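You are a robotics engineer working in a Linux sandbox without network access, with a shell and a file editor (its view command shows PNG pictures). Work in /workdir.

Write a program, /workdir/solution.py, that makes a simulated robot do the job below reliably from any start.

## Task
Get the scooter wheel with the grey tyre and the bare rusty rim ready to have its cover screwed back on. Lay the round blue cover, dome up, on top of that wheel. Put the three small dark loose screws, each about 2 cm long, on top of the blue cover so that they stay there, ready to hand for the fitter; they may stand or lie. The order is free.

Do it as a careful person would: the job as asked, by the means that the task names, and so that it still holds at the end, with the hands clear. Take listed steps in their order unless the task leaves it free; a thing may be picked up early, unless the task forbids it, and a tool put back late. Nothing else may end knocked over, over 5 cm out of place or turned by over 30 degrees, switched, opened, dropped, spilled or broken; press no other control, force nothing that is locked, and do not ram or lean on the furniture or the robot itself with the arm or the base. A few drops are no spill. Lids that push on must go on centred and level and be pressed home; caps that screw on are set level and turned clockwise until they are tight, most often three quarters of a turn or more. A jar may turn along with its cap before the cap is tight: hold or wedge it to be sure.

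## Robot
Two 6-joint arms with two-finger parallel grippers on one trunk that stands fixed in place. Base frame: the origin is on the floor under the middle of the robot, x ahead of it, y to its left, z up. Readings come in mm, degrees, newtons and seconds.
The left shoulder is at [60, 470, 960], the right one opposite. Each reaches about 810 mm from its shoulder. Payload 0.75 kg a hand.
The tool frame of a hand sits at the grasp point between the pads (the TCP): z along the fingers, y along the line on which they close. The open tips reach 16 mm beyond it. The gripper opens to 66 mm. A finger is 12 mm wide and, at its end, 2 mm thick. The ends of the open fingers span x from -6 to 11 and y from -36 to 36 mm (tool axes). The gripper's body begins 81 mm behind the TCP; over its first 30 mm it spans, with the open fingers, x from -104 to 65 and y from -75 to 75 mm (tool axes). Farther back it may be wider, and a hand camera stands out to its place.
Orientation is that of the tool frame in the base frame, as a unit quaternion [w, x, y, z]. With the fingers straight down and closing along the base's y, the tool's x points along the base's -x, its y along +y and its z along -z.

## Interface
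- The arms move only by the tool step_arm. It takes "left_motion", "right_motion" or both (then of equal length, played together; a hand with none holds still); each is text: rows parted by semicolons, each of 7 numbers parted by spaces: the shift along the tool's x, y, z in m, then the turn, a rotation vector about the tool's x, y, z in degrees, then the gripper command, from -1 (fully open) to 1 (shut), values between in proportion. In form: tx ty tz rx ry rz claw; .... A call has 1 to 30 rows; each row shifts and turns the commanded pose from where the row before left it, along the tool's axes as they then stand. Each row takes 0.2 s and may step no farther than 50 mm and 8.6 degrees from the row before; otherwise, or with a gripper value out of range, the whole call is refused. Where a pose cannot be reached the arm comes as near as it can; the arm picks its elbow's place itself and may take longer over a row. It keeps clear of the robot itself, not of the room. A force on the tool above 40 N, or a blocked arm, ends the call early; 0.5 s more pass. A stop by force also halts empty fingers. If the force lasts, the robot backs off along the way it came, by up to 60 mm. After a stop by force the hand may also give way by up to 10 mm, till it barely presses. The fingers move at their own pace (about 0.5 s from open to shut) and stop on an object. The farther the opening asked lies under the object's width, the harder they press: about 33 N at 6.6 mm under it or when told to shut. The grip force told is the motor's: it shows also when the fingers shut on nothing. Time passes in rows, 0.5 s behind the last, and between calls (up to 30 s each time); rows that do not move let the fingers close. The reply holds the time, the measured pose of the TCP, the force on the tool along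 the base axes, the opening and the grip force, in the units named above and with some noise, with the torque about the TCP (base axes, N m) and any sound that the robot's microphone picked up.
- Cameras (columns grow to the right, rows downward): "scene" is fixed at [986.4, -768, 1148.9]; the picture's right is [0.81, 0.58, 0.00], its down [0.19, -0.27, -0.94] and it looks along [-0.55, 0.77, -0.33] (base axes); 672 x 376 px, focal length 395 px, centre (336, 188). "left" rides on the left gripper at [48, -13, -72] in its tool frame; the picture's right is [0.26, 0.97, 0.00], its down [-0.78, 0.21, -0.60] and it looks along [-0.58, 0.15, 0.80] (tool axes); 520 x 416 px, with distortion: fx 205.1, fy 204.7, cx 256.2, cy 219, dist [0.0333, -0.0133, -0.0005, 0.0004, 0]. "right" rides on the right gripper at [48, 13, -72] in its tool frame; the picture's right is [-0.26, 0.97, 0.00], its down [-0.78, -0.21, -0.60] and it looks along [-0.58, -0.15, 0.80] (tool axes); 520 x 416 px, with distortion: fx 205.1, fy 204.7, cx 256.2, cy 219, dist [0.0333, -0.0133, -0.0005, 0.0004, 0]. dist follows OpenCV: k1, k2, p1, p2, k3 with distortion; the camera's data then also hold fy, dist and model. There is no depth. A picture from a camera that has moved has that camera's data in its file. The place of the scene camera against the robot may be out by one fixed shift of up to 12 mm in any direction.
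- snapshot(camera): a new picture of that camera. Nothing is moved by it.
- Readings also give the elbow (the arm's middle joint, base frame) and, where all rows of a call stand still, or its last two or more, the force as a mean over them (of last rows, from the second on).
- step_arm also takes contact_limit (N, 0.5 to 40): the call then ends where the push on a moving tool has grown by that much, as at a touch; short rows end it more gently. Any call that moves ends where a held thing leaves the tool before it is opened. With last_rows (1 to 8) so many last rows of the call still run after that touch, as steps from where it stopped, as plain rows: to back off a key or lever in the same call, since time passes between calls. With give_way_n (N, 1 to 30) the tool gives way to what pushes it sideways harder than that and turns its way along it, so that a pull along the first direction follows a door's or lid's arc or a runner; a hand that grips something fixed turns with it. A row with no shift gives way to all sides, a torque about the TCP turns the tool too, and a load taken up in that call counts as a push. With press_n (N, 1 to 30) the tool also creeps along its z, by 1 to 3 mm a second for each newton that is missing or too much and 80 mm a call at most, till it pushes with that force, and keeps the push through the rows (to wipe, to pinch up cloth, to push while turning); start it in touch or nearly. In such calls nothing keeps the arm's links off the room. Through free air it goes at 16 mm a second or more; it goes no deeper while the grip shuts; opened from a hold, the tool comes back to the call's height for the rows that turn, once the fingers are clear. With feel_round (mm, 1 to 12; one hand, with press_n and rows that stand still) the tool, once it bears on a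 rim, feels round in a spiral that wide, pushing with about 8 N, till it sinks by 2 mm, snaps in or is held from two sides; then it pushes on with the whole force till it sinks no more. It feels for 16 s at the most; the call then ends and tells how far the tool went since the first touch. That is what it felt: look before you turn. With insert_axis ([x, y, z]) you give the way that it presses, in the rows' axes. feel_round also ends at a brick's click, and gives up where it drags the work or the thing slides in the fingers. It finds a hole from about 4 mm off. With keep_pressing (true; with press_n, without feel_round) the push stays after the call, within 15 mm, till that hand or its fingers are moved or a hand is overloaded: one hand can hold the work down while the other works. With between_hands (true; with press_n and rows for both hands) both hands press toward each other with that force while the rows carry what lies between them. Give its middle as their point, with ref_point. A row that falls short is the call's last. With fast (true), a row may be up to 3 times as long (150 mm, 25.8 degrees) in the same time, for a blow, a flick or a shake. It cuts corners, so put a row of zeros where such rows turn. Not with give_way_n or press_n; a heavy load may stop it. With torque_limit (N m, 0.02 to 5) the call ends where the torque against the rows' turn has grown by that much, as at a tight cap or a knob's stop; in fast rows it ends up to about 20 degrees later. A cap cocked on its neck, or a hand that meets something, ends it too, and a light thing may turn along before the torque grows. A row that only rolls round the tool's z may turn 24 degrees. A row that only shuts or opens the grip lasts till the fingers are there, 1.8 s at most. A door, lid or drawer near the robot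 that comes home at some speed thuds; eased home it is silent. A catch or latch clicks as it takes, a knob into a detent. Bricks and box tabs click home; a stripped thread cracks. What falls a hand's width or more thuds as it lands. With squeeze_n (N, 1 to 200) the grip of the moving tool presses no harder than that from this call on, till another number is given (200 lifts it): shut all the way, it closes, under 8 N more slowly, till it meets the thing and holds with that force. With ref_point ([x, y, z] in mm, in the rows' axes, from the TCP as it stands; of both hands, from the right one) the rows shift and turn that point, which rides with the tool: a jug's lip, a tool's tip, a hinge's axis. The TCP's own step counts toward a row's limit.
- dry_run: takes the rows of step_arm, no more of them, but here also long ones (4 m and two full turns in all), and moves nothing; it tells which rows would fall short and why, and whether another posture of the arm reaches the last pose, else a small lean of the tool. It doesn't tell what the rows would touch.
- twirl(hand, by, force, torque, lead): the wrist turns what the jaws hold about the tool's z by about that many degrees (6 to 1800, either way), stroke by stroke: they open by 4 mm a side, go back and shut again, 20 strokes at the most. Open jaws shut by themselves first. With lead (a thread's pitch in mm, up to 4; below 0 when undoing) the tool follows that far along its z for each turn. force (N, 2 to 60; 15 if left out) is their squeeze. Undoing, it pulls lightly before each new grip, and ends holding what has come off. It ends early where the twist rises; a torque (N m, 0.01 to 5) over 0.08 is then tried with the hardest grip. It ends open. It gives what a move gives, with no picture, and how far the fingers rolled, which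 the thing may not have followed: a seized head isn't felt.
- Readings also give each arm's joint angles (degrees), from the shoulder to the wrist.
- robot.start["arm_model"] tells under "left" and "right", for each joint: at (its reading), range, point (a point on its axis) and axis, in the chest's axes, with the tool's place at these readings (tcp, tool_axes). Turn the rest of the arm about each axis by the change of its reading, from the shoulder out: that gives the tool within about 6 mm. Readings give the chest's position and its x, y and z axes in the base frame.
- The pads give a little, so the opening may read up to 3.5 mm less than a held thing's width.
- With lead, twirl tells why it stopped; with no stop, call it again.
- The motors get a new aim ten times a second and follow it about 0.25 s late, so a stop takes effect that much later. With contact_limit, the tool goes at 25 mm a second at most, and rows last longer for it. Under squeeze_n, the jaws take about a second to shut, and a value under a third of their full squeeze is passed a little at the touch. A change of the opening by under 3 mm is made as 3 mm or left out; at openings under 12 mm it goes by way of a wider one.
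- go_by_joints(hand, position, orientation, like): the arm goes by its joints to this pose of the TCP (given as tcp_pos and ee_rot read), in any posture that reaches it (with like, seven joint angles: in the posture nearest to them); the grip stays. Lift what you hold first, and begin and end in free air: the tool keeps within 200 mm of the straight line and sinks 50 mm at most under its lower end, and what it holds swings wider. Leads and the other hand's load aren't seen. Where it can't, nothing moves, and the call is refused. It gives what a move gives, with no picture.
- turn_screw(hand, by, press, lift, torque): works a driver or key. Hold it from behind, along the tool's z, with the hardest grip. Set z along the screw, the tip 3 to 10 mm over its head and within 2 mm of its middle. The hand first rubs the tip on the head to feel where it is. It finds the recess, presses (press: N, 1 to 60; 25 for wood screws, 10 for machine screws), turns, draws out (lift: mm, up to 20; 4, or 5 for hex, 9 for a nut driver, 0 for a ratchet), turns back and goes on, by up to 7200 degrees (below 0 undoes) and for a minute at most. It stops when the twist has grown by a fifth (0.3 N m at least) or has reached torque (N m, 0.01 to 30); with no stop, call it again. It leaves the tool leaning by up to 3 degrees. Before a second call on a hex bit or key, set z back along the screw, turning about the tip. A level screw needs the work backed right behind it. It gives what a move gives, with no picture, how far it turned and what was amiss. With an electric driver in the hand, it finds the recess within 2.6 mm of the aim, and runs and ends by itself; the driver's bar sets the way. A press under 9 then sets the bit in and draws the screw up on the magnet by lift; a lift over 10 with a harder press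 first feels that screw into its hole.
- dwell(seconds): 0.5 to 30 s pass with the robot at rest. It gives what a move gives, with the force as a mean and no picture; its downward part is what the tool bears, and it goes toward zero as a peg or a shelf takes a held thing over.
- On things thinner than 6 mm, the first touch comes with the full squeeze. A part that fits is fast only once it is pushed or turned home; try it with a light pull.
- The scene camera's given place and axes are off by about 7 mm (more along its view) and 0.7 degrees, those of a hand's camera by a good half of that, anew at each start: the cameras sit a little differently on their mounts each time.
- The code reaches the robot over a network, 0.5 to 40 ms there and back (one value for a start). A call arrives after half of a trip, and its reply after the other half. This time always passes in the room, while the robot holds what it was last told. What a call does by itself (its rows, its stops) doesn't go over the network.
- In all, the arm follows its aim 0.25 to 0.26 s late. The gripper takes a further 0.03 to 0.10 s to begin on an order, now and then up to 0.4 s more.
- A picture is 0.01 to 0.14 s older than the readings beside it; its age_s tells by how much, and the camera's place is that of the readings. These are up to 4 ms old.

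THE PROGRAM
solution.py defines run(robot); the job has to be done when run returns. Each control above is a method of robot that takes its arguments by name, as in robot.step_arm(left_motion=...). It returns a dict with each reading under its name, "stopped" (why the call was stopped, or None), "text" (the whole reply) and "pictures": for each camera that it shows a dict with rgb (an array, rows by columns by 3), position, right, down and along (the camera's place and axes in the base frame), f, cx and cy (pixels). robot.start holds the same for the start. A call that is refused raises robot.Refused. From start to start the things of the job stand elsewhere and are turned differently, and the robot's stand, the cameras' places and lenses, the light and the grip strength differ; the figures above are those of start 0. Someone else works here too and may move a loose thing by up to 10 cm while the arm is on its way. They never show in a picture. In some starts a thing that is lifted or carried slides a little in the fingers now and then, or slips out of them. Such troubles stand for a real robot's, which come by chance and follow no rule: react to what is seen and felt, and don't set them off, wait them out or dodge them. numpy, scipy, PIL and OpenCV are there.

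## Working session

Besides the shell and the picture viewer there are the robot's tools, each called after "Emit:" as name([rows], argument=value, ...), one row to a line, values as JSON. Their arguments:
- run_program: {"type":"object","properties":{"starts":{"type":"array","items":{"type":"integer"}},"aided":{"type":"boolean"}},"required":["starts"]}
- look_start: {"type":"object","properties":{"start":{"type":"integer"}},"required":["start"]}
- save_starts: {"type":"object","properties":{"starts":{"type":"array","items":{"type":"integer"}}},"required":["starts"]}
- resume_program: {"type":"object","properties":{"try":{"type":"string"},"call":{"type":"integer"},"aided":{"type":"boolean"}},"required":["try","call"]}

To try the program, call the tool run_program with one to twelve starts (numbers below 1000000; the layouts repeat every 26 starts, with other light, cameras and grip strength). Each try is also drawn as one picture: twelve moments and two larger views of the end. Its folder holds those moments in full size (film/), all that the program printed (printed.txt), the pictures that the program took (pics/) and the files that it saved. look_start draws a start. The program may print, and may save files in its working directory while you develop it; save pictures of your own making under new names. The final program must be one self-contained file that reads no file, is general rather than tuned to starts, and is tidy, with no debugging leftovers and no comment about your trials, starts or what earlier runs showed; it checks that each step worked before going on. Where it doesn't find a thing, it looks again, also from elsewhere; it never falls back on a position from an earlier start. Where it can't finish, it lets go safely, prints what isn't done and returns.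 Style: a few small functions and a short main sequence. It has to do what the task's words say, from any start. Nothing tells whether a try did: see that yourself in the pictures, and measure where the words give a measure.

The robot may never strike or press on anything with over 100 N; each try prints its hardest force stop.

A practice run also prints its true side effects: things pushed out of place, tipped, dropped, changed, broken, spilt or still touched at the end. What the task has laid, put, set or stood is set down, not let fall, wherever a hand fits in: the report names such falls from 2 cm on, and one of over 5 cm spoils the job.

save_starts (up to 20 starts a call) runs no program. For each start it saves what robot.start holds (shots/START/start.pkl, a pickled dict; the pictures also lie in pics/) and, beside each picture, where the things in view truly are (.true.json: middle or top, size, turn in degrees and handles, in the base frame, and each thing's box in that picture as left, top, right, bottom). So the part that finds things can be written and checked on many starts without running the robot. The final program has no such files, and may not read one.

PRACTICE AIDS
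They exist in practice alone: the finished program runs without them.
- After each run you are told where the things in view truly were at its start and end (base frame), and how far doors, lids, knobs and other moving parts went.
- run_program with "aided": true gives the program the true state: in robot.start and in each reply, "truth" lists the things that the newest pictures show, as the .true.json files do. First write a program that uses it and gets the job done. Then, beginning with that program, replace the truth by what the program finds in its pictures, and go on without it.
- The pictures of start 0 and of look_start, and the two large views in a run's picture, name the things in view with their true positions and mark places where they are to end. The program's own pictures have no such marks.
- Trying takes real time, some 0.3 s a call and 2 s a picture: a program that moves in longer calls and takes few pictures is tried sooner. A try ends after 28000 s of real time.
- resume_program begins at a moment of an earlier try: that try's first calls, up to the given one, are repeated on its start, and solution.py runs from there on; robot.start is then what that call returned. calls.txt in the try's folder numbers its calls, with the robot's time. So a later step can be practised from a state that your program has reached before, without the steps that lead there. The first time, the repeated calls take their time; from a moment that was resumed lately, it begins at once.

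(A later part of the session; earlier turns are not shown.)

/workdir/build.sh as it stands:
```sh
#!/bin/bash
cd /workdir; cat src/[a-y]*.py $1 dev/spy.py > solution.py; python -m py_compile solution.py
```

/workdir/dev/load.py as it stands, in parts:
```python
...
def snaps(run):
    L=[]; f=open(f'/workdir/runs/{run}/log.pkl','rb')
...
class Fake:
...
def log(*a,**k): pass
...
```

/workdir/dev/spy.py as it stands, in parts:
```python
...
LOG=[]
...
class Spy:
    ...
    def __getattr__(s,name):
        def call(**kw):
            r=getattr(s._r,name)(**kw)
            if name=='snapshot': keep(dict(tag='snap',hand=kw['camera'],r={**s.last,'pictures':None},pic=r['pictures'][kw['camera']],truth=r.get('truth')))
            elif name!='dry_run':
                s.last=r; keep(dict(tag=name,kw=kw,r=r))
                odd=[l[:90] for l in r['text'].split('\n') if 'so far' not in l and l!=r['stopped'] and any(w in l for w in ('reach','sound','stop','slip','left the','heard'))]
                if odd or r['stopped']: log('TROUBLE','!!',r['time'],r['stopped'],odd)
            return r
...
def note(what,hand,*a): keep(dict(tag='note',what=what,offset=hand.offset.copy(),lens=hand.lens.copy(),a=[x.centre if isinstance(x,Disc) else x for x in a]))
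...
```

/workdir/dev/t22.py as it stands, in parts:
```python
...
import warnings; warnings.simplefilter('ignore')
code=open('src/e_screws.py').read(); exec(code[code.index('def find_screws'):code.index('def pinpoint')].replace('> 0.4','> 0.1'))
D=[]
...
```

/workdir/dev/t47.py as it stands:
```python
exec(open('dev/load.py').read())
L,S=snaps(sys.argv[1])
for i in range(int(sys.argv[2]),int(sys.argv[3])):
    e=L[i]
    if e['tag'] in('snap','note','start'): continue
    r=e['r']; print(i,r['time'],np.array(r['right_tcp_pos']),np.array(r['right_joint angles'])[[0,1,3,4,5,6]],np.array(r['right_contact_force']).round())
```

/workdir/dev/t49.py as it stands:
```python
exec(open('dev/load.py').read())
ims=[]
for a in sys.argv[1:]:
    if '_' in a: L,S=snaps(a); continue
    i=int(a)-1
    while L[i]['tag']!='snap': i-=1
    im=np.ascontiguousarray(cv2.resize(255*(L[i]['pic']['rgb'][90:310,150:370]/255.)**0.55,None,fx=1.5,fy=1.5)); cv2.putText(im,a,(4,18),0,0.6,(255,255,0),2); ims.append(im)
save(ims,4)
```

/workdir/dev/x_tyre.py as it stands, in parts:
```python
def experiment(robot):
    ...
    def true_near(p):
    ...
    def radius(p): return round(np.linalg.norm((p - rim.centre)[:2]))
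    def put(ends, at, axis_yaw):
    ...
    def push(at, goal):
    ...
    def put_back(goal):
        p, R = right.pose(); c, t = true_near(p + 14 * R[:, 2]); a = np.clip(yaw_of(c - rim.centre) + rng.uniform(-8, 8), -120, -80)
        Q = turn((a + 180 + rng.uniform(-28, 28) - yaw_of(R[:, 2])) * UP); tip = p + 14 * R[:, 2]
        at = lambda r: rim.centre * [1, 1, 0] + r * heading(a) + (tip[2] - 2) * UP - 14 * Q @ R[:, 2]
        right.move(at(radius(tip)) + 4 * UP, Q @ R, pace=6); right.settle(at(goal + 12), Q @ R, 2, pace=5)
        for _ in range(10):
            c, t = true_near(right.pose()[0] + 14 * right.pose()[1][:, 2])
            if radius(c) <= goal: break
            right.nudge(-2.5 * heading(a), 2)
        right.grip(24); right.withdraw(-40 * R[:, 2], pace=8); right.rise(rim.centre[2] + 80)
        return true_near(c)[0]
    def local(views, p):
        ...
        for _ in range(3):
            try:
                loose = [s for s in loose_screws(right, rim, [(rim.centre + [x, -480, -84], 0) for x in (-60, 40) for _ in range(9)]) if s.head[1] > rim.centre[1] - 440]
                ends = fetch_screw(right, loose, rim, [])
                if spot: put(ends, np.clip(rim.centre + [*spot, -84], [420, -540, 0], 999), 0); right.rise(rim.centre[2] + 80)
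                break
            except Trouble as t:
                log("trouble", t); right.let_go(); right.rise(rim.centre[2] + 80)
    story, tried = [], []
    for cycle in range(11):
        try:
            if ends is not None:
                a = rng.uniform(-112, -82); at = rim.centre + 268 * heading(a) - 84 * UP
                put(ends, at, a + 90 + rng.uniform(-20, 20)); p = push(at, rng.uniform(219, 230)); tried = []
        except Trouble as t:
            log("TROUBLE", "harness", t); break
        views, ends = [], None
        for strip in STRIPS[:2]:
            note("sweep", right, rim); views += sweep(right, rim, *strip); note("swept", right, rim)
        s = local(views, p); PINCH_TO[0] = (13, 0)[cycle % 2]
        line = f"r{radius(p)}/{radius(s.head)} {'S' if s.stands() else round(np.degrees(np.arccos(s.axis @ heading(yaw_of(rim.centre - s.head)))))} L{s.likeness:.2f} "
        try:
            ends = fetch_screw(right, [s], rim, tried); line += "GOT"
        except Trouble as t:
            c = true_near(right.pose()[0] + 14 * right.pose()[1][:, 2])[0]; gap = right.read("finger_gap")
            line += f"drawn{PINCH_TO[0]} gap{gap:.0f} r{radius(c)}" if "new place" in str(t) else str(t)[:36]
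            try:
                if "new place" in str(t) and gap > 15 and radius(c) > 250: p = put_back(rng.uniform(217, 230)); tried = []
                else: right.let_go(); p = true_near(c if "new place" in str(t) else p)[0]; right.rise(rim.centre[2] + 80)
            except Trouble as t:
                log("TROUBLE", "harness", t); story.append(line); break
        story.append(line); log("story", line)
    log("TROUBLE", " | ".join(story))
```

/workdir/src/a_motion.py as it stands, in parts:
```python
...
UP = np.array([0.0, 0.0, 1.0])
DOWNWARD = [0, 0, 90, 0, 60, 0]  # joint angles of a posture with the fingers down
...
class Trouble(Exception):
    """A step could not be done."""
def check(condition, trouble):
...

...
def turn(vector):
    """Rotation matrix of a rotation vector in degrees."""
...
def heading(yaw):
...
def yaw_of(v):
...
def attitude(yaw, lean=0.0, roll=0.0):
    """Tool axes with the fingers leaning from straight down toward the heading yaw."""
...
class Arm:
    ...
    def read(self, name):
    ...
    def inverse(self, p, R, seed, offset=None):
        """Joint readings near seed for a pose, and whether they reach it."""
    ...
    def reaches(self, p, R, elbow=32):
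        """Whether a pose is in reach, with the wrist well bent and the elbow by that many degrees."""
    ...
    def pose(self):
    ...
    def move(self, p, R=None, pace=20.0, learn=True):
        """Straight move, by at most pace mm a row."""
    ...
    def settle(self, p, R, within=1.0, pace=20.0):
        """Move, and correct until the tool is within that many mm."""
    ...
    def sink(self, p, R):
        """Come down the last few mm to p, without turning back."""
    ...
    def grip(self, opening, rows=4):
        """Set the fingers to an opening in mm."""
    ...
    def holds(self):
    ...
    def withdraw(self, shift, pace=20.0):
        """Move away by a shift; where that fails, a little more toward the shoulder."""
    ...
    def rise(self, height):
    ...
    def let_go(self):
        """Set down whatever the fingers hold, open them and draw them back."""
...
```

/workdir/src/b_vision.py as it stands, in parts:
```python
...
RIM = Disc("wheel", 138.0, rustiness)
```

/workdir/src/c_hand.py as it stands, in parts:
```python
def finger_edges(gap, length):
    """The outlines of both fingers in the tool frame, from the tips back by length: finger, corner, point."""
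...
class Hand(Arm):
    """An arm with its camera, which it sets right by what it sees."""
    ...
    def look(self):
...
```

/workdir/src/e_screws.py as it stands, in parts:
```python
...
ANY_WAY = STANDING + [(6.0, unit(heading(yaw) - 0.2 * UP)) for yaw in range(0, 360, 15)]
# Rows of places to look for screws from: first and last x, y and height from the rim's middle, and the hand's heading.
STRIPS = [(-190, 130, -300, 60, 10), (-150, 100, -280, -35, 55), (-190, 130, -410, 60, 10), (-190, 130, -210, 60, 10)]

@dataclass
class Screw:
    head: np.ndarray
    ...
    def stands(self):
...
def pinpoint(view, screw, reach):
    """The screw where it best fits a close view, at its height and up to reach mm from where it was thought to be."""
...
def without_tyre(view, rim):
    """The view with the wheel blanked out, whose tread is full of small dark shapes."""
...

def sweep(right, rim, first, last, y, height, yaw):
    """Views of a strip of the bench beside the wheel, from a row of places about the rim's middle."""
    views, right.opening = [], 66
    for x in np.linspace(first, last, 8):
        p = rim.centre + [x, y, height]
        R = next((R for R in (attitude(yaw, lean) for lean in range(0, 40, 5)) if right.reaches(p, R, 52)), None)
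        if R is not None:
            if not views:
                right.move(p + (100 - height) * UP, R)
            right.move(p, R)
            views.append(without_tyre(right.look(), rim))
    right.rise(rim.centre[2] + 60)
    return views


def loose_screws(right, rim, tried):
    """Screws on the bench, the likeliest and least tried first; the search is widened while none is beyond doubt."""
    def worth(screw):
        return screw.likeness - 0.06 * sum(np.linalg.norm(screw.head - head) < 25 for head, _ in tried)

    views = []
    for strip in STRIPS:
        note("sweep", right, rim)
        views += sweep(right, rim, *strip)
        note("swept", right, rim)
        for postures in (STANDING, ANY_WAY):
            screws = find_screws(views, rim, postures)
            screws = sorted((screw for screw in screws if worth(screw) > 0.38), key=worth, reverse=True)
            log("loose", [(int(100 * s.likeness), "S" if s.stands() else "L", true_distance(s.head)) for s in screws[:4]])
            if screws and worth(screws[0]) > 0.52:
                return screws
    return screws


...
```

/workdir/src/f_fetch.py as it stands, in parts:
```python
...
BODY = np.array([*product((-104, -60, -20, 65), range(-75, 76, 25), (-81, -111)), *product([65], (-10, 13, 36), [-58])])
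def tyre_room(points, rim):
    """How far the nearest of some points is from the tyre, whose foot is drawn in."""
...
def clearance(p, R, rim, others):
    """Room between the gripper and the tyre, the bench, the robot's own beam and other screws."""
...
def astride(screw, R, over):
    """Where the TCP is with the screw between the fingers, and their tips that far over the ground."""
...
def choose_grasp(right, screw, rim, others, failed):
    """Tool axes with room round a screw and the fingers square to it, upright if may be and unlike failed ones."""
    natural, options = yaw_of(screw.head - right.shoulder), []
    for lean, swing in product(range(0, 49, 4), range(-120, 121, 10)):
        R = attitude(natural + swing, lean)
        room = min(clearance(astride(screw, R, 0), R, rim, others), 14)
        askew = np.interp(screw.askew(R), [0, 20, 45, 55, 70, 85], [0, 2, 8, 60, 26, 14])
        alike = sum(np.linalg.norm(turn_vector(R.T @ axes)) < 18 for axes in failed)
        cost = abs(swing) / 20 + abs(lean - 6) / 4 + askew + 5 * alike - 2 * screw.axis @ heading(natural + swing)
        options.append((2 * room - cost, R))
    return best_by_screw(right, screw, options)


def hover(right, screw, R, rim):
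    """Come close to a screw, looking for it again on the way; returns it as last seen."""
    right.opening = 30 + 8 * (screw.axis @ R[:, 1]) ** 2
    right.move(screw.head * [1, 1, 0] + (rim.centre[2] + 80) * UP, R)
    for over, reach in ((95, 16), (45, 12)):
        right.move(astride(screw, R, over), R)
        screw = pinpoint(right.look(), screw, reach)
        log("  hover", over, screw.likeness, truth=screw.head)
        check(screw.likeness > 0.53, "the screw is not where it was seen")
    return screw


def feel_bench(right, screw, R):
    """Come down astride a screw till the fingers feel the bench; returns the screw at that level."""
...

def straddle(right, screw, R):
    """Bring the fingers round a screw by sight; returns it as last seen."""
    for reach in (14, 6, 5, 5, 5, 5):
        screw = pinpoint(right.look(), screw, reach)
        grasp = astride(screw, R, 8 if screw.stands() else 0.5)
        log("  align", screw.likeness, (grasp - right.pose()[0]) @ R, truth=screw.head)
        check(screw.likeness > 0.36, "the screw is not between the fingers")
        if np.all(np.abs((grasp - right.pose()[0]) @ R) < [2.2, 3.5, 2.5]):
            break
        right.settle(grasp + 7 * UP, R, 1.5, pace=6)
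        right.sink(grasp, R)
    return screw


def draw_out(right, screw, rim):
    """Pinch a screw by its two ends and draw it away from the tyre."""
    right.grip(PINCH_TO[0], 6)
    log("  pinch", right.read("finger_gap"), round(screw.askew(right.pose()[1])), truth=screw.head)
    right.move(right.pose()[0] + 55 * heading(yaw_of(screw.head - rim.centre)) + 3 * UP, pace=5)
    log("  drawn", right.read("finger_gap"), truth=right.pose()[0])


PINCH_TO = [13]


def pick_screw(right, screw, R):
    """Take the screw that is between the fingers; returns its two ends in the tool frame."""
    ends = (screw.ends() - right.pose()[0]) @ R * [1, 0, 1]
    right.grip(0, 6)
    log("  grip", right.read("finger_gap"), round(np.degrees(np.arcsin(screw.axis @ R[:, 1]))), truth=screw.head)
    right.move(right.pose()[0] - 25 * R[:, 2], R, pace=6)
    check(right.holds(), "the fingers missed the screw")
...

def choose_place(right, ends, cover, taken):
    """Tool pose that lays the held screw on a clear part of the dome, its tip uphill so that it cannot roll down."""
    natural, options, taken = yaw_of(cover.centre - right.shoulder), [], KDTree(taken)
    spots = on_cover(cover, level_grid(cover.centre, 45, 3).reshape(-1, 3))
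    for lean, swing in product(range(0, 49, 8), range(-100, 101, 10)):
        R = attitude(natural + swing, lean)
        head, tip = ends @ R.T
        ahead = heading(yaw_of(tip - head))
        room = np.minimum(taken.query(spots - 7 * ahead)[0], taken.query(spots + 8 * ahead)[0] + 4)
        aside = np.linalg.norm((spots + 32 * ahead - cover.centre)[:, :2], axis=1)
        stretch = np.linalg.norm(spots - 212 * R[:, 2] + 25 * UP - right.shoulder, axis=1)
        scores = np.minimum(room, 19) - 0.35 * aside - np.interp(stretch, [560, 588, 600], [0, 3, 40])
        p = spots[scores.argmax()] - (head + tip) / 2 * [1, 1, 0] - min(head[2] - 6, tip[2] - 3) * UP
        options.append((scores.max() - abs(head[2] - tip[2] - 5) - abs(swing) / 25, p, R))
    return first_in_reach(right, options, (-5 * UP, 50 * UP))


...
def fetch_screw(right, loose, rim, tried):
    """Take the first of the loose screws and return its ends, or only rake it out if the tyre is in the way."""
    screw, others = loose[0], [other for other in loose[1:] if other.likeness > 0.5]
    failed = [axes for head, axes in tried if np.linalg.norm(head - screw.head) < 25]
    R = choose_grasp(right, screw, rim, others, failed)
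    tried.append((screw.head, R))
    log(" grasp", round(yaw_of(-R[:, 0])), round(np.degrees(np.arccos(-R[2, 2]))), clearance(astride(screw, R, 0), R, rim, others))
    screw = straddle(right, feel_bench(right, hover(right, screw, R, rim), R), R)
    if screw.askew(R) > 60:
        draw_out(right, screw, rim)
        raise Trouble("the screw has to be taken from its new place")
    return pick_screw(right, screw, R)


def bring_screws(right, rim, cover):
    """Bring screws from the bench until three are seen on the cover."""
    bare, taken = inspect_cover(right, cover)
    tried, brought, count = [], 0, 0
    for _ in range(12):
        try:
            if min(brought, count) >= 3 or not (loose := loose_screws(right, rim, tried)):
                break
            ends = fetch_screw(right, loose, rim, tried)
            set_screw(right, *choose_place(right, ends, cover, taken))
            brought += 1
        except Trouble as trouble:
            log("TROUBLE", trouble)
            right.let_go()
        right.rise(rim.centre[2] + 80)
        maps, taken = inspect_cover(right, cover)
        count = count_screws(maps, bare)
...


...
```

View /workdir/dev/z.png

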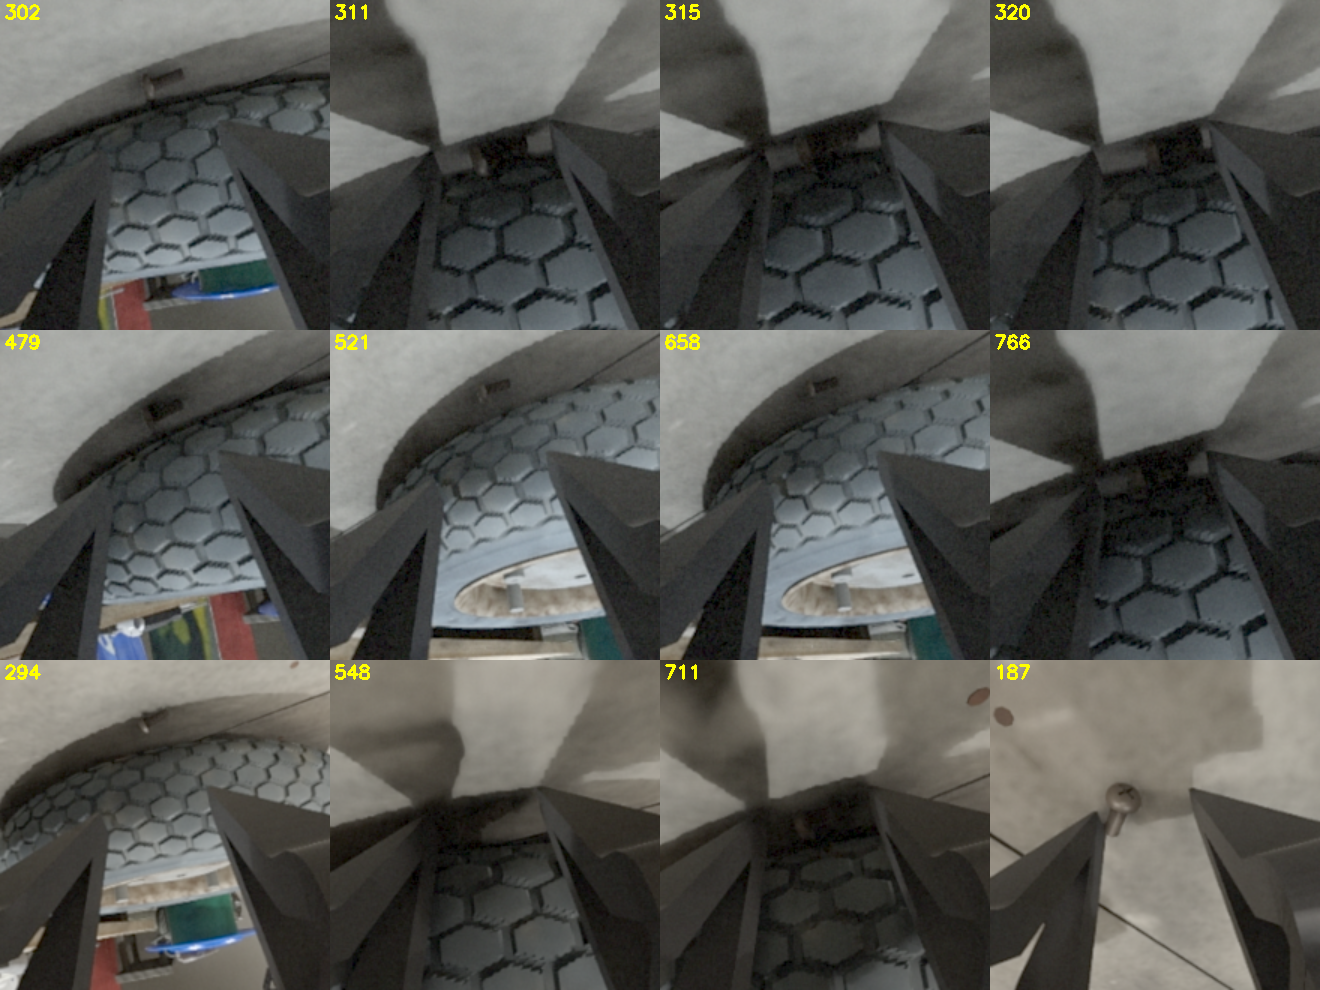

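```bash
cd /workdir && python - <<'EOF'
s=open('src/f_fetch.py').read()
s=s.replace('''        room = min(clearance(astride(screw, R, 0), R, rim, others), 14)
        askew = np.interp(screw.askew(R), [0, 20, 45, 55, 70, 85], [0, 2, 8, 60, 26, 14])''',
'''        room = np.interp(clearance(astride(screw, R, 0), R, rim, others), [-40, 3, 14], [-400, 6, 28])
        askew = np.interp(screw.askew(R), [0, 20, 45, 57, 70, 85], [0, 2, 8, 32, 22, 14])''')
s=s.replace("options.append((2 * room - cost, R))","options.append((room - cost, R))")
a=s.index('def straddle('); b=s.index('def choose_place(')
s=s[:a]+'''def straddle(right, screw, R):
    """Bring the fingers round a screw, by sight where it isn't lost in their shadow; returns it as last seen."""
    drift = np.zeros(3)
    for reach in (14, 6, 5, 5, 5, 5):
        seen = pinpoint(right.look(), screw, reach)
        check(seen.likeness > 0.42 or not screw.stands(), "the screw is not between the fingers")
        screw = seen if seen.likeness > 0.55 or screw.stands() else screw
        grasp = astride(screw, R, 8 if screw.stands() else 0.5)
        log("  align", seen.likeness, (grasp - right.pose()[0]) @ R, drift, truth=screw.head)
        if np.all(np.abs((grasp - right.pose()[0]) @ R) < [2.2, 3.5, 2.5]):
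            break
        right.settle(grasp - drift + 7 * UP, R, 1.5, pace=6)
        right.sink(grasp - drift, R)
        drift = np.clip(drift + 0.5 * (right.pose()[0] - grasp) * [1, 1, 0], -5, 5)
    return screw


def pick_screw(right, screw, R, rim):
    """Take the screw and return its two ends in the tool frame; one caught by its ends is only drawn off the tyre."""
    ends = (screw.ends() - right.pose()[0]) @ R * [1, 0, 1]
    right.grip(0, 6)
    log("  grip", right.read("finger_gap"), round(screw.askew(R)), truth=screw.head)
    right.move(right.pose()[0] - 25 * R[:, 2], R, pace=6)
    check(right.holds(), "the fingers missed the screw")
    if right.read("finger_gap") > 13:
        right.withdraw(35 * heading(yaw_of(screw.head - rim.centre)), pace=6)
        raise Trouble("the screw is held end to end")
    return ends


'''+s[b:]
a=s.index('    screw = straddle(right, feel_bench'); b=s.index('def bring_screws(')
s=s[:a]+'''    screw = straddle(right, feel_bench(right, hover(right, screw, R, rim), R), R)
    return pick_screw(right, screw, R, rim)


'''+s[b:]
s=s.replace('''    """Take the first of the loose screws and return its ends, or only rake it out if the tyre is in the way."""''','''    """Take the first of the loose screws and return its ends."""''')
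s=s.replace('''    for over, reach in ((95, 16), (45, 12)):''','''    for over, reach, least in ((95, 16, 0.42), (45, 12, 0.53)):''').replace("check(screw.likeness > 0.53, ","check(screw.likeness > least, ")
open('src/f_fetch.py','w').write(s)

s=open('src/e_screws.py').read()
a=s.index('# Rows of places'); b=s.index('@dataclass\nclass Screw')
s=s[:a]+'''# Tours of places to look for screws from, about the rim's middle, each place with the hand's heading and least lean.
ROWS = [[([x, y, 60], 10, 0) for x in np.linspace(-190, 130, 8)] for y in (-300, -410, -210)]
ROUND_TYRE = [(275 * heading(yaw) - 30 * UP, np.clip(yaw + 180, 60, 110), 35) for yaw in range(-135, -54, 9)]
TOURS = [ROWS[0], ROUND_TYRE, *ROWS[1:]]


'''+s[b:]
a=s.index('def sweep('); b=s.index('def loose_screws(')
s=s[:a]+'''def sweep(right, rim, tour):
    """Views of the bench beside the wheel, from those places of a tour that are in reach."""
    views, right.opening = [], 66
    for place, yaw, least in tour:
        p = rim.centre + place
        R = next((R for R in (attitude(yaw, lean) for lean in range(least, 41, 5)) if right.reaches(p, R, 52)), None)
        if R is not None:
            if not views:
                right.move(p * [1, 1, 0] + (rim.centre[2] + 100) * UP, R)
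            right.move(p, R)
            views.append(without_tyre(right.look(), rim))
    right.rise(rim.centre[2] + 60)
    return views


'''+s[b:]
s=s.replace("for strip in STRIPS:","for tour in TOURS:").replace("sweep(right, rim, *strip)","sweep(right, rim, tour)")
open('src/e_screws.py','w').write(s)
EOF
cat > dev/t57.py <<'EOF'
exec(open('dev/load.py').read())
L,S=snaps('030_start28'); H=Hand(Fake(L),'right'); print(H.shoulder,H.limits.T)
for c in product((470,520,570),(-70,-20,30)):
    rim=replace(RIM,centre=np.array([*c,810.]),normal=UP); row=[]
    for place,yaw,least in ROUND_TYRE:
        p=rim.centre+place; R=next((R for R in (attitude(yaw, lean) for lean in range(least, 41, 5)) if H.reaches(p, R, 52)), None)
        if R is None: row.append('-'); continue
        F=np.vstack([finger_edges(66,l).reshape(-1,3) for l in range(0,60,6)])
        row.append(f"{int(tyre_room(p+np.vstack([F,BODY])@R.T,rim))}/{int((p+BODY@R.T)[:,0].min())}")
    print(c,*row)
EOF
python dev/t57.py
```

```text
[  59.9 -470.   960. ] [[-174.5 -103.5    2.5 -174.5 -104.5 -174.5]
 [ 174.5   69.5  177.5  174.5  125.5  174.5]]
(470, -70) - - - 47/277 47/334 47/395 47/432 47/471 -
(470, -20) - - - 47/277 47/334 47/395 47/432 47/471 -
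(470, 30) - - - 47/277 47/334 47/395 47/432 47/471 -
(520, -70) - - 47/275 47/327 47/384 47/445 47/482 - -
(520, -20) - - 47/275 47/327 47/384 47/445 47/482 - -
(520, 30) - - 47/275 47/327 47/384 47/445 47/482 - -
(570, -70) - 43/284 47/325 47/377 47/434 47/495 - - -
(570, -20) - 43/284 47/325 47/377 47/434 47/495 - - -
(570, 30) - 43/284 47/325 47/377 47/434 47/495 - - -
```

```bash
cd /workdir && python - <<'EOF'
s=open('src/e_screws.py').read()
s=s.replace("each place with the hand's heading and least lean.","each place with the hand's best heading and lean.")
s=s.replace("ROUND_TYRE = [(275 * heading(yaw) - 30 * UP, np.clip(yaw + 180, 60, 110), 35) for yaw in range(-135, -54, 9)]",
"ROUND_TYRE = [(258 * heading(yaw) - 38 * UP, yaw + 180, 35) for yaw in range(-135, -54, 8)]")
s=s.replace('''    for place, yaw, least in tour:
        p = rim.centre + place
        R = next((R for R in (attitude(yaw, lean) for lean in range(least, 41, 5)) if right.reaches(p, R, 52)), None)
''','''    for place, yaw, lean in tour:
        options = sorted(product(range(-40, 41, 10), range(0, 41, 5)), key=lambda o: abs(o[0]) + abs(o[1] - lean))
        p = rim.centre + place
        R = next((R for R in (attitude(yaw + o[0], o[1]) for o in options) if right.reaches(p, R, 52)), None)
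''')
open('src/e_screws.py','w').write(s)
EOF
cat > dev/t57.py <<'EOF'
exec(open('dev/load.py').read())
L,S=snaps('030_start28'); H=Hand(Fake(L),'right')
F=np.vstack([finger_edges(66,l).reshape(-1,3) for l in range(0,60,6)])
for tour in TOURS:
  for c in ((470,-70),(520,-20),(570,30)):
    rim=replace(RIM,centre=np.array([*c,810.]),normal=UP); row=[]; t=time.time()
    for place,yaw,lean in tour:
        options = sorted(product(range(-40, 41, 10), range(0, 41, 5)), key=lambda o: abs(o[0]) + abs(o[1] - lean))
        p=rim.centre+place; o=next((o for o in options if H.reaches(p, attitude(yaw+o[0],o[1]), 52)), None)
        if o is None: row.append('-'); continue
        R=attitude(yaw+o[0],o[1]); q=H.inverse(p,R,DOWNWARD)[0]
        row.append(f"{o[0]},{o[1]}:{int(tyre_room(p+np.vstack([F,BODY])@R.T,rim))}/{int((p+BODY@R.T)[:,0].min())}")
    print(c,*row,round(time.time()-t,1))
EOF
python dev/t57.py
```

```text
(470, -70) 0,0:104/202 0,0:81/248 0,0:63/294 0,0:52/340 0,0:46/385 0,0:47/431 0,0:52/477 0,0:62/522 0.0
(520, -20) 0,0:104/252 0,0:81/298 0,0:63/344 0,0:52/390 0,0:46/435 0,0:47/481 0,5:52/517 0,15:61/546 0.0
(570, 30) 0,0:104/302 0,0:81/348 0,0:63/394 0,0:52/440 0,0:46/485 0,10:47/513 0,25:52/537 0,35:59/571 0.4
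(470, -70) 0,10:35/175 0,10:35/204 0,25:32/228 0,35:30/265 0,35:30/312 0,35:30/362 0,35:30/406 0,35:30/438 0,35:30/470 -10,35:24/504 -40,35:10/533 0.4
(520, -20) 0,15:34/219 10,30:25/247 0,30:31/275 0,35:30/315 0,35:30/362 0,35:30/412 0,35:30/456 0,35:30/488 -20,35:19/526 -40,35:10/537 - 1.2
(570, 30) 0,20:33/264 10,35:24/294 0,35:30/322 0,35:30/365 0,35:30/412 0,35:30/462 0,35:30/506 -20,35:19/526 -40,40:9/540 - - 2.1
(470, -70) 0,0:135/202 0,0:135/248 0,0:135/294 0,0:135/340 0,0:135/385 0,0:135/431 0,0:135/477 0,0:135/522 0.0
(520, -20) 0,0:135/252 0,0:135/298 0,0:135/344 0,0:135/390 0,0:135/435 0,0:135/481 0,0:135/527 0,10:134/554 0.0
(570, 30) 0,0:135/302 0,0:135/348 0,0:135/394 0,0:135/440 0,0:135/485 0,0:135/531 0,15:133/551 0,30:135/576 0.2
(470, -70) 0,0:43/202 0,0:38/248 0,0:38/294 0,0:38/340 0,0:38/385 0,0:38/431 0,0:38/477 0,5:37/513 0.0
(520, -20) 0,0:43/252 0,0:38/298 0,0:38/344 0,0:38/390 0,0:38/435 0,0:38/481 0,15:37/501 0,25:37/532 0.1
(570, 30) 0,0:43/302 0,0:38/348 0,0:38/394 0,0:38/440 0,10:37/467 0,20:37/498 0,35:38/526 - 1.0
```

```bash
cd /workdir && sed -i 's/for yaw in range(-135, -54, 8)\]/for yaw in range(-122, -57, 8)]/; s/product(range(-40, 41, 10), range(0, 41, 5))/product(range(-20, 21, 10), range(0, 41, 5))/' src/e_screws.py && python - <<'EOF'
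s=open('dev/x_tyre.py').read()
a=s.index('    story, tried = [], []')
s=s[:a]+'''    story, tried = [], []
    for cycle in range(9):
        try:
            if ends is not None:
                a = rng.uniform(-115, -76); at = rim.centre + 268 * heading(a) - 84 * UP
                if at[0] > 590: at = rim.centre + 268 * heading(a - 12) - 84 * UP
                put(ends, at, a + 90 + rng.uniform(-20, 20)); p = push(at, rng.uniform(219, 230)); tried = []
        except Trouble as t:
            log("TROUBLE", "harness", t); break
        ends = None
        for tour in TOURS[:2]:
            note("sweep", right, rim); views = sweep(right, rim, tour); note("swept", right, rim)
        s = local(views, p)
        line = f"r{radius(p)}/{radius(s.head)} {'S' if s.stands() else round(np.degrees(np.arccos(s.axis @ heading(yaw_of(rim.centre - s.head)))))} L{s.likeness:.2f} "
        try:
            ends = fetch_screw(right, [s], rim, tried); line += "GOT"
        except Trouble as t:
            c = true_near(right.pose()[0] + 14 * right.pose()[1][:, 2])[0]; held = "end to end" in str(t)
            line += f"drawn r{radius(c)}" if held else str(t)[:36]
            try:
                if held and right.holds() and cycle % 4 != 3: p = put_back(rng.uniform(218, 230)); tried = []
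                else: right.let_go(); p = true_near(c if held else p)[0]; right.rise(rim.centre[2] + 80)
            except Trouble as t:
                line += " (harness)"; right.let_go(); p = true_near(c)[0]; right.rise(rim.centre[2] + 80)
        story.append(line); log("story", line)
    log("TROUBLE", " | ".join(story))
'''
s=s.replace("if radius(c) <= goal: break\n            right.nudge","if radius(c) <= goal or abs(right.read('contact_force')).max() > 27: break\n            right.nudge")
s=s.replace("Q = turn((a + 180 + rng.uniform(-28, 28)","Q = turn((a + 180 + rng.uniform(-20, 20)")
open('dev/x_tyre.py','w').write(s)
s=open('dev/spy.py').read()
s=s.replace("log('TROUBLE','!!',r['time'],r['stopped'],odd)","log('TROUBLE','!!',len(LOG),str(r['stopped'])[:70],odd)")
open('dev/spy.py','w').write(s)
EOF
./build.sh dev/x_tyre.py
```

```text
(no output)
```

Emit:
run_program(starts=[28,34,21,12,106], aided=true)

```text
start 28: the program ran to its end; ended at 259 s after 179 calls; force stops 1, the hardest at 40 N; side effects: none; picture: runs/031_start28/film.png
truly, at the start (base frame, mm): wheel cover middle [500.0, 240.0, 901.0], turned -90.0 degrees; scooter wheel middle [470.0, -70.0, 767.0], turned -90.0 degrees; cover screw middle [420.0, -310.0, 730.0], turned -108.0 degrees; cover screw middle [345.0, -319.0, 730.0], turned -91.0 degrees; cover screw middle [466.0, -419.0, 730.0], turned 93.0 degrees; spark plug middle [641.0, 551.0, 926.0], turned -90.0 degrees; old engine middle [686.0, 744.0, 852.0], turned -90.0 degrees
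truly, at the end (base frame, mm): wheel cover middle [500.0, 240.0, 901.0], turned -90.0 degrees; scooter wheel middle [470.0, -70.0, 767.0], turned -90.0 degrees; cover screw middle [419.0, -312.0, 725.0], turned -15.0 degrees; brake drum middle [712.0, -391.0, 738.0], turned -90.0 degrees; spark plug middle [641.0, 551.0, 926.0], turned -90.0 degrees; old engine middle [686.0, 744.0, 852.0], turned -90.0 degrees; crankcase half middle [701.0, -585.0, 759.0], turned -90.0 degrees; hammer middle [786.0, -177.0, 861.0], turned -93.0 degrees; gear shaft middle [875.0, -424.0, 742.0], turned -90.0 degrees
truly, parts that move: wheel axle turns from 0 (shut) to 360 (open) degrees: 0 at the start, 0 to 0 on the way, 0 at the end
TROUBLE !! 186 stopped in row 3 (right hand): the force on the tool passed its limit  []
TROUBLE harness stopped in row 3 (right hand): the force on the tool passed its limit at 40 N (the readings are from after the stop); the commanded pose is now the measured one
TROUBLE

start 34: the program ran to its end; ended at 1218 s after 862 calls; force stops 0; side effects: none; picture: runs/031_start34/film.png
truly, at the start (base frame, mm): wheel cover middle [550.0, 290.0, 901.0], turned -90.0 degrees; scooter wheel middle [520.0, -20.0, 767.0], turned -90.0 degrees; cover screw middle [499.0, -310.0, 730.0], turned 95.0 degrees; cover screw middle [449.0, -332.0, 730.0], turned -154.0 degrees; cover screw middle [639.0, -358.0, 730.0], turned -125.0 degrees; spark plug middle [691.0, 601.0, 926.0], turned -90.0 degrees; old engine middle [736.0, 794.0, 852.0], turned -90.0 degrees
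truly, at the end (base frame, mm): wheel cover middle [550.0, 290.0, 901.0], turned -90.0 degrees; scooter wheel middle [520.0, -20.0, 767.0], turned -90.0 degrees; cover screw middle [517.0, -240.0, 725.0], turned 160.0 degrees; brake drum middle [762.0, -341.0, 738.0], turned -90.0 degrees; spark plug middle [691.0, 601.0, 926.0], turned -90.0 degrees; old engine middle [736.0, 794.0, 852.0], turned -90.0 degrees; hammer middle [835.0, -127.0, 861.0], turned -93.0 degrees; crankcase half middle [751.0, -536.0, 759.0], turned -88.0 degrees
truly, parts that move: wheel axle turns from 0 (shut) to 360 (open) degrees: 0 at the start, 0 to 0 on the way, 0 at the end
TROUBLE r222/212 169 L0.55 GOT | r236/229 166 L0.61 GOT | r272/263 141 L0.64 GOT | r228/221 144 L0.50 GOT | r220/220 18 L0.35 the screw is not where it was seen | r220/223 77 L0.34 the screw is not where it was seen | r220/222 18 L0.38 the screw is not where it was seen | r220/222 18 L0.39 the screw is not where it was seen | r220/225 18 L0.34 the screw is not where it was seen

start 21: the program ran to its end; ended at 1049 s after 748 calls; force stops 0; side effects: none; picture: runs/031_start21/film.png
truly, at the start (base frame, mm): wheel cover middle [600.0, 340.0, 901.0], turned -90.0 degrees; scooter wheel middle [570.0, 30.0, 767.0], turned -90.0 degrees; cover screw middle [563.0, -231.0, 730.0], turned -37.0 degrees; cover screw middle [511.0, -227.0, 730.0], turned -37.0 degrees; cover screw middle [651.0, -282.0, 730.0], turned -7.0 degrees
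truly, at the end (base frame, mm): wheel cover middle [600.0, 340.0, 901.0], turned -90.0 degrees; scooter wheel middle [570.0, 30.0, 767.0], turned -90.0 degrees; cover screw middle [600.0, -446.0, 725.0], turned 70.0 degrees; cover screw middle [505.0, -449.0, 725.0], turned -106.0 degrees; cover screw middle [514.0, -170.0, 725.0], turned -171.0 degrees; brake drum middle [812.0, -291.0, 738.0], turned -90.0 degrees; crankcase half middle [801.0, -485.0, 759.0], turned -90.0 degrees; hammer middle [886.0, -77.0, 861.0], turned -93.0 degrees
truly, parts that move: wheel axle turns from 0 (shut) to 360 (open) degrees: 0 at the start, 0 to 0 on the way, 0 at the end
TROUBLE r224/214 168 L0.62 the screw is not where it was seen | r224/214 168 L0.61 the screw is not where it was seen | r224/213 168 L0.58 the screw is not where it was seen | r224/214 168 L0.63 the screw is not where it was seen | r224/214 168 L0.54 GOT | r224/218 132 L0.58 GOT | r236/229 167 L0.55 GOT | r218/212 121 L0.63 the fingers missed the screw | r208/212 31 L0.23 the screw is not where it was seen

start 12: the program crashed; ended at 373 s after 236 calls; force stops 2, the hardest at 40 N; side effects: none; picture: runs/031_start12/film.png
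truly, at the start (base frame, mm): wheel cover middle [500.0, 290.0, 901.0], turned -90.0 degrees; scooter wheel middle [470.0, -20.0, 767.0], turned -90.0 degrees; cover screw middle [516.0, -334.0, 730.0], turned 87.0 degrees; cover screw middle [405.0, -258.0, 730.0], turned 2.0 degrees; cover screw middle [578.0, -349.0, 730.0], turned 53.0 degrees; grease tin middle [500.0, 290.0, 809.0], turned -90.0 degrees; screwdriver middle [724.0, 115.0, 865.0], turned 6.0 degrees
truly, at the end (base frame, mm): wheel cover middle [500.0, 290.0, 901.0], turned -90.0 degrees; scooter wheel middle [470.0, -20.0, 767.0], turned -90.0 degrees; cover screw middle [500.0, -510.0, 725.0], turned -160.0 degrees; cover screw middle [518.0, -509.0, 725.0], turned -159.0 degrees; brake drum middle [712.0, -341.0, 738.0], turned -90.0 degrees; crankcase half middle [703.0, -535.0, 759.0], turned -88.0 degrees; clutch cover middle [457.0, -618.0, 740.0], turned -92.0 degrees; gear shaft middle [875.0, -374.0, 742.0], turned -90.0 degrees; grease tin middle [500.0, 290.0, 809.0], turned -90.0 degrees; clutch bell middle [459.0, -736.0, 740.0], turned -90.0 degrees; hammer middle [786.0, -127.0, 861.0], turned -93.0 degrees; steel shim middle [548.0, -793.0, 721.0], turned -90.0 degrees; screwdriver middle [724.0, 115.0, 865.0], turned 6.0 degrees
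truly, parts that move: wheel axle turns from 0 (shut) to 360 (open) degrees: 0 at the start, 0 to 0 on the way, 0 at the end
TROUBLE !! 116 stopped in row 1 (right hand): the force on the tool passed its limit  []
TROUBLE !! 185 stopped in row 1 (right hand): the force on the tool passed its limit  []
Traceback (most recent call last):
  File "solution.py", line 1086, in run
    (globals().get('experiment') or _run)(Spy(robot))
    ~~~~~~~~~~~~~~~~~~~~~~~~~~~~~~~~~~~~~^^^^^^^^^^^^
  File "solution.py", line 1031, in experiment
    ends = fetch_screw(right, loose, rim, [])
  File "solution.py", line 934, in fetch_screw
    screw, others = loose[0], [other for other in loose[1:] if other.likeness > 0.5]
                    ~~~~~^^^
IndexError: list index out of range

start 106: the program ran to its end; ended at 600 s after 395 calls; force stops 1, the hardest at 40 N; side effects: none; picture: runs/031_start106/film.png
truly, at the start (base frame, mm): wheel cover middle [500.0, 240.0, 901.0], turned -90.0 degrees; scooter wheel middle [470.0, -70.0, 767.0], turned -90.0 degrees; cover screw middle [420.0, -310.0, 730.0], turned -108.0 degrees; cover screw middle [345.0, -319.0, 730.0], turned -91.0 degrees; cover screw middle [466.0, -419.0, 730.0], turned 93.0 degrees; grease tin middle [500.0, 240.0, 809.0], turned -90.0 degrees; screwdriver middle [724.0, 65.0, 865.0], turned 6.0 degrees
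truly, at the end (base frame, mm): wheel cover middle [500.0, 240.0, 901.0], turned -90.0 degrees; scooter wheel middle [470.0, -70.0, 767.0], turned -90.0 degrees; cover screw middle [508.0, -552.0, 725.0], turned 99.0 degrees; cover screw middle [400.0, -320.0, 725.0], turned -77.0 degrees; cover screw middle [429.0, -550.0, 725.0], turned -85.0 degrees; grease tin middle [500.0, 240.0, 809.0], turned -90.0 degrees; brake drum middle [712.0, -391.0, 738.0], turned -90.0 degrees; clutch cover middle [456.0, -667.0, 740.0], turned -90.0 degrees; screwdriver middle [724.0, 65.0, 865.0], turned 6.0 degrees; crankcase half middle [701.0, -585.0, 759.0], turned -90.0 degrees
truly, parts that move: wheel axle turns from 0 (shut) to 360 (open) degrees: 0 at the start, 0 to 0 on the way, 0 at the end
TROUBLE !! 412 stopped in row 3 (right hand): the force on the tool passed its limit  []
TROUBLE harness stopped in row 3 (right hand): the force on the tool passed its limit at 40 N (the readings are from after the stop); the commanded pose is now the measured one
TROUBLE r228/233 61 L0.60 GOT | r243/250 25 L0.66 GOT
```

```bash
cd /workdir; cat > dev/t58.py <<'EOF'
exec(open('dev/load.py').read())
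# when clutter moved
for run in sys.argv[1:]:
    L,S=snaps(run); last={}
    for i,e in enumerate(L):
        for t in (e.get('truth') if e['tag']=='snap' else e.get('r',{}).get('truth')) or []:
            if t['name'] in('cover screw','wheel cover'): continue
            k=(tuple(t['centre']),t['yaw']); n=t['name']
            if n in last and last[n][0]!=k and n!='steel shim': print(run,n,last[n],'->',k,i,e['r']['right_tcp_pos'])
            last[n]=(k,i)
EOF
python dev/t58.py 031_start34 031_start12 029_start26 | cut -c1-170 | head -20; python dev/t47.py 031_start28 176 186;  python dev/t47.py 031_start106 405 412; grep -v "loose" runs/031_start12/log.txt | cut -c1-150 | tail -22
```

```text
176 248.6 [ 429.9 -359.7  735. ] [  -2.6   37.7  117.3   65.3   44.4 -146.5] [-10. -14.  16.]
177 249.7 [ 431.1 -356.6  735.2] [  -2.    37.7  117.3   65.8   44.  -146.4] [ -6. -11.  12.]
178 250.8 [ 431.6 -353.4  734.9] [  -1.5   37.7  117.2   66.1   43.9 -146.2] [-9. -7.  5.]
179 251.9 [ 432.1 -348.9  735. ] [  -0.8   37.8  116.9   66.4   43.7 -145.9] [-12. -12.  15.]
180 253.1 [ 433.2 -347.1  735. ] [  -0.5   37.9  116.9   66.8   43.5 -145.9] [ -7. -12.  15.]
181 254.2 [ 433.9 -345.6  735. ] [  -0.3   37.9  116.8   67.1   43.4 -145.9] [-10. -14.  17.]
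182 255.3 [ 434.4 -344.4  734.8] [  -0.1   37.9  116.8   67.3   43.2 -145.6] [ -7. -17.  16.]
183 256.4 [ 434.7 -339.3  734.8] [   0.7   37.9  116.6   67.7   42.9 -145.2] [-11. -14.  15.]
184 257.5 [ 435.2 -337.3  734.9] [   1.1   38.   116.6   68.    42.8 -145.2] [-10. -14.  15.]
185 258.8 [ 433.6 -327.4  735. ] [   2.5   38.   116.5   68.5   42.6 -144.5] [-0.  3. -0.]
405 593.5 [ 378.5 -333.   736.2] [   2.5   32.9  132.8   89.2   38.  -160.7] [-10.  -5.  10.]
406 594.6 [ 379.5 -328.5  736.6] [   3.3   32.9  132.6   89.6   37.9 -160.5] [-10.  -2.   9.]
407 595.7 [ 380.7 -326.6  736.2] [   3.7   33.   132.4   90.3   37.7 -160.5] [-10.  -5.  12.]
408 596.8 [ 381.7 -326.2  736. ] [   3.9   33.   132.2   90.4   37.6 -160.1] [-15. -16.  24.]
409 597.9 [ 382.4 -325.9  736.1] [   4.    33.1  132.1   90.4   37.5 -159.7] [-16. -13.  17.]
410 599.0 [ 382.9 -325.7  736. ] [   4.    33.1  132.    90.4   37.4 -159.4] [-21. -21.  23.]
411 600.1 [ 382.8 -325.6  736.1] [   4.    33.   132.    90.2   37.4 -159.2] [-1. -2.  4.]
[43]   align 0.81 [-3.6 -0.6 -7.3] [0. 0. 0.] | [405, -258, 730] tilt 0 yaw 2.0
[49]   align 0.81 [-0.3 -0.9 -0.3] [-0.6  0.1  0. ] | [405, -258, 730] tilt 0 yaw 2.0
[50]   grip 10.8 0 | [405, -258, 730] tilt 1 yaw 2.0
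[81]  grasp 19 4 22.82
[84]   hover 95 0.8 | [516, -334, 730] tilt 0 yaw 87.0
[86]   hover 45 0.82 | [516, -334, 730] tilt 0 yaw 87.0
[96]   bench -4.16 | [516, -334, 730] tilt 0 yaw 87.0
[97]   align 0.7 [-1.3  0.1 -7.9] [0. 0. 0.] | [516, -334, 730] tilt 0 yaw 87.0
[103]   align 0.7 [0.3 0.8 0.4] [ 0.1 -0.5  0. ] | [516, -334, 730] tilt 0 yaw 87.0
[104]   grip 10.5 0 | [517, -334, 730] tilt 3 yaw 88.0
[116] TROUBLE !! 116 stopped in row 1 (right hand): the force on the tool passed its limit  []
[116] trouble stopped in row 1 (right hand): the force on the tool passed its limit at 40 N (the readings are from after the stop); the commanded pose
[139]  grasp 15 4 57.07
[142]   hover 95 0.71 | [578, -349, 730] tilt 0 yaw 53.0
[144]   hover 45 0.76 | [578, -349, 730] tilt 0 yaw 53.0
[154]   bench -4.44 | [578, -349, 730] tilt 0 yaw 53.0
[155]   align 0.78 [-1.9  2.9 -7.8] [0. 0. 0.] | [578, -349, 730] tilt 0 yaw 53.0
[166]   align 0.76 [ 4.6 -1.4 -0.1] [2.2 1.1 0. ] | [578, -349, 730] tilt 0 yaw 53.0
[172]   align 0.77 [-1.2  0.3 -0.2] [1.8 1.1 0. ] | [578, -349, 730] tilt 0 yaw 53.0
[173]   grip 10.5 0 | [579, -349, 730] tilt 0 yaw 53.0
[185] TROUBLE !! 185 stopped in row 1 (right hand): the force on the tool passed its limit  []
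[185] trouble stopped in row 1 (right hand): the force on the tool passed its limit at 40 N (the readings are from after the stop); the commanded poseTraceback (most recent call last):
  File "/workdir/dev/t58.py", line 8, in <module>
    k=(tuple(t['centre']),t['yaw']); n=t['name']
                          ~^^^^^^^
KeyError: 'yaw'
```

```bash
cd /workdir && for s in 34 21; do echo == $s; grep -v "loose" runs/031_start$s/log.txt | awk '/story/{f=1} {print}' | tail -n 42 | grep -v bench | cut -c1-130 | head -41; done
```

```text
== 34
[397]   align 0.75 [-5.4 -0.4  2.8] [0. 0. 0.] | [552, -254, 725] tilt 79 yaw -5.0
[400]   align 0.64 [-0.8 -0.8  0.5] [-0.4  0.3  0. ] | [552, -254, 725] tilt 79 yaw -5.0
[401]   grip 10.6 1 | [553, -255, 725] tilt 79 yaw -6.0
[402] story r236/229 166 L0.61 GOT
[491]  grasp 114 16 15.13
[494]   hover 95 0.74 | [489, -290, 725] tilt 79 yaw 36.0
[496]   hover 45 0.83 | [489, -290, 725] tilt 79 yaw 36.0
[505]   align 0.68 [-2.3 -0.6  0.2] [0. 0. 0.] | [489, -290, 725] tilt 79 yaw 36.0
[515]   align 0.7 [-0.  -1.6 -0.5] [-0.6 -0.7  0. ] | [489, -290, 725] tilt 79 yaw 36.0
[516]   grip 10.4 11 | [488, -291, 725] tilt 78 yaw 35.0
[517] story r272/263 141 L0.64 GOT
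[604]  grasp 72 40 13.02
[607]   hover 95 0.64 | [447, -236, 725] tilt 79 yaw -165.0
[609]   hover 45 0.71 | [447, -236, 725] tilt 79 yaw -165.0
[617]   align 0.51 [-6.7 -2.4  5. ] [0. 0. 0.] | [447, -236, 725] tilt 79 yaw -165.0
[626]   align 0.44 [-0.7 -2.   0.2] [-1. -0.  0.] | [447, -236, 725] tilt 79 yaw -165.0
[627]   grip 10.4 28 | [447, -238, 725] tilt 82 yaw 177.0
[628] story r228/221 144 L0.50 GOT
[717]  grasp 87 44 7.75
[720]   hover 95 0.43 | [517, -240, 725] tilt 79 yaw 160.0
[722]   hover 45 0.42 | [517, -240, 725] tilt 79 yaw 160.0
[725] story r220/220 18 L0.35 the screw is not where it was seen
[763]  grasp 86 24 3.87
[766]   hover 95 0.34 | [517, -240, 725] tilt 79 yaw 160.0
[769] story r220/223 77 L0.34 the screw is not where it was seen
[807]  grasp 86 44 9.21
[810]   hover 95 0.47 | [517, -240, 725] tilt 79 yaw 160.0
[812]   hover 45 0.5 | [517, -240, 725] tilt 79 yaw 160.0
[815] story r220/222 18 L0.38 the screw is not where it was seen
[853]  grasp 87 44 9.56
[856]   hover 95 0.56 | [517, -240, 725] tilt 79 yaw 160.0
[858]   hover 45 0.41 | [517, -240, 725] tilt 79 yaw 160.0
[861] story r220/222 18 L0.39 the screw is not where it was seen
[899]  grasp 86 24 5.95
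[902]   hover 95 0.44 | [517, -240, 725] tilt 79 yaw 160.0
[904]   hover 45 0.41 | [517, -240, 725] tilt 79 yaw 160.0
[907] story r220/225 18 L0.34 the screw is not where it was seen
[907] TROUBLE r222/212 169 L0.55 GOT | r236/229 166 L0.61 GOT | r272/263 141 L0.64 GOT | r228/221 144 L0.50 GOT | r220/220 18 L0.3
[907] MB 198 cpu 69.79
== 21
[338] story r224/213 168 L0.58 the screw is not where it was seen
[374]  grasp 66 40 3.18
[377]   hover 95 0.71 | [472, -171, 725] tilt 79 yaw -25.0
[379]   hover 45 0.53 | [472, -171, 725] tilt 79 yaw -25.0
[382] story r224/214 168 L0.63 the screw is not where it was seen
[418]  grasp 66 40 3.18
[421]   hover 95 0.6 | [472, -171, 725] tilt 79 yaw -25.0
[423]   hover 45 0.6 | [472, -171, 725] tilt 79 yaw -25.0
[432]   align 0.36 [-1.9  1.   1.1] [0. 0. 0.] | [472, -171, 725] tilt 79 yaw -25.0
[433]   grip 4.2 1 | [473, -170, 725] tilt 79 yaw -20.0
[434] story r224/214 168 L0.54 GOT
[514]  grasp 89 44 10.62
[517]   hover 95 0.61 | [568, -194, 725] tilt 79 yaw -76.0
[519]   hover 45 0.68 | [568, -194, 725] tilt 79 yaw -76.0
[528]   align 0.67 [-3.4  1.7  2.6] [0. 0. 0.] | [568, -194, 725] tilt 79 yaw -76.0
[532]   align 0.66 [-1.5 -0.4  1.7] [ 0.  -0.1  0. ] | [568, -194, 725] tilt 79 yaw -76.0
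[533]   grip 3.8 39 | [571, -190, 725] tilt 79 yaw -44.0
[534] story r224/218 132 L0.58 GOT
[618]  grasp 80 28 14.83
[621]   hover 95 0.67 | [532, -203, 725] tilt 79 yaw 161.0
[623]   hover 45 0.68 | [532, -203, 725] tilt 79 yaw 161.0
[632]   align 0.64 [-2.3 -0.   0.6] [0. 0. 0.] | [532, -203, 725] tilt 79 yaw 161.0
[635]   align 0.68 [-0.9 -2.5  1.1] [-0.9 -0.2  0. ] | [532, -203, 725] tilt 79 yaw 161.0
[636]   grip 10.3 15 | [532, -202, 726] tilt 80 yaw 162.0
[637] story r236/229 167 L0.55 GOT
[722]  grasp 83 48 2.98
[725]   hover 95 0.66 | [518, -182, 725] tilt 79 yaw -130.0
[727]   hover 45 0.68 | [518, -182, 725] tilt 79 yaw -130.0
[735]   align 0.55 [-2.7  0.7  2.2] [0. 0. 0.] | [518, -182, 725] tilt 79 yaw -130.0
[742]   align 0.54 [0.5 0.3 0.2] [0.2 0.1 0. ] | [518, -182, 725] tilt 79 yaw -130.0
[743]   grip 0.0 57 | [514, -170, 725] tilt 79 yaw -171.0
[747] story r218/212 121 L0.63 the fingers missed the screw
[783]  grasp 73 44 -1.61
[786]   hover 95 0.43 | [514, -170, 725] tilt 79 yaw -171.0
[788]   hover 45 0.42 | [514, -170, 725] tilt 79 yaw -171.0
[791] story r208/212 31 L0.23 the screw is not where it was seen
[791] TROUBLE r224/214 168 L0.62 the screw is not where it was seen | r224/214 168 L0.61 the screw is not where it was seen | r224
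[791] MB 196 cpu 42.29
```

```bash
cd /workdir && grep "hover" runs/031_start21/log.txt | sed -n 7,14p | cut -c1-30 | tr '\n' ' '; python dev/t49.py 031_start34 720 722 810 812 856 858 031_start21 377 379 423 735 742 788
```

```text
[245]   hover 95 0.64 | [472,  [247]   hover 45 0.52 | [472,  [289]   hover 95 0.67 | [472,  [291]   hover 45 0.5 | [472, - [333]   hover 95 0.61 | [472,  [335]   hover 45 0.39 | [472,  [377]   hover 95 0.71 | [472,  [379]   hover 45 0.53 | [472,  
```

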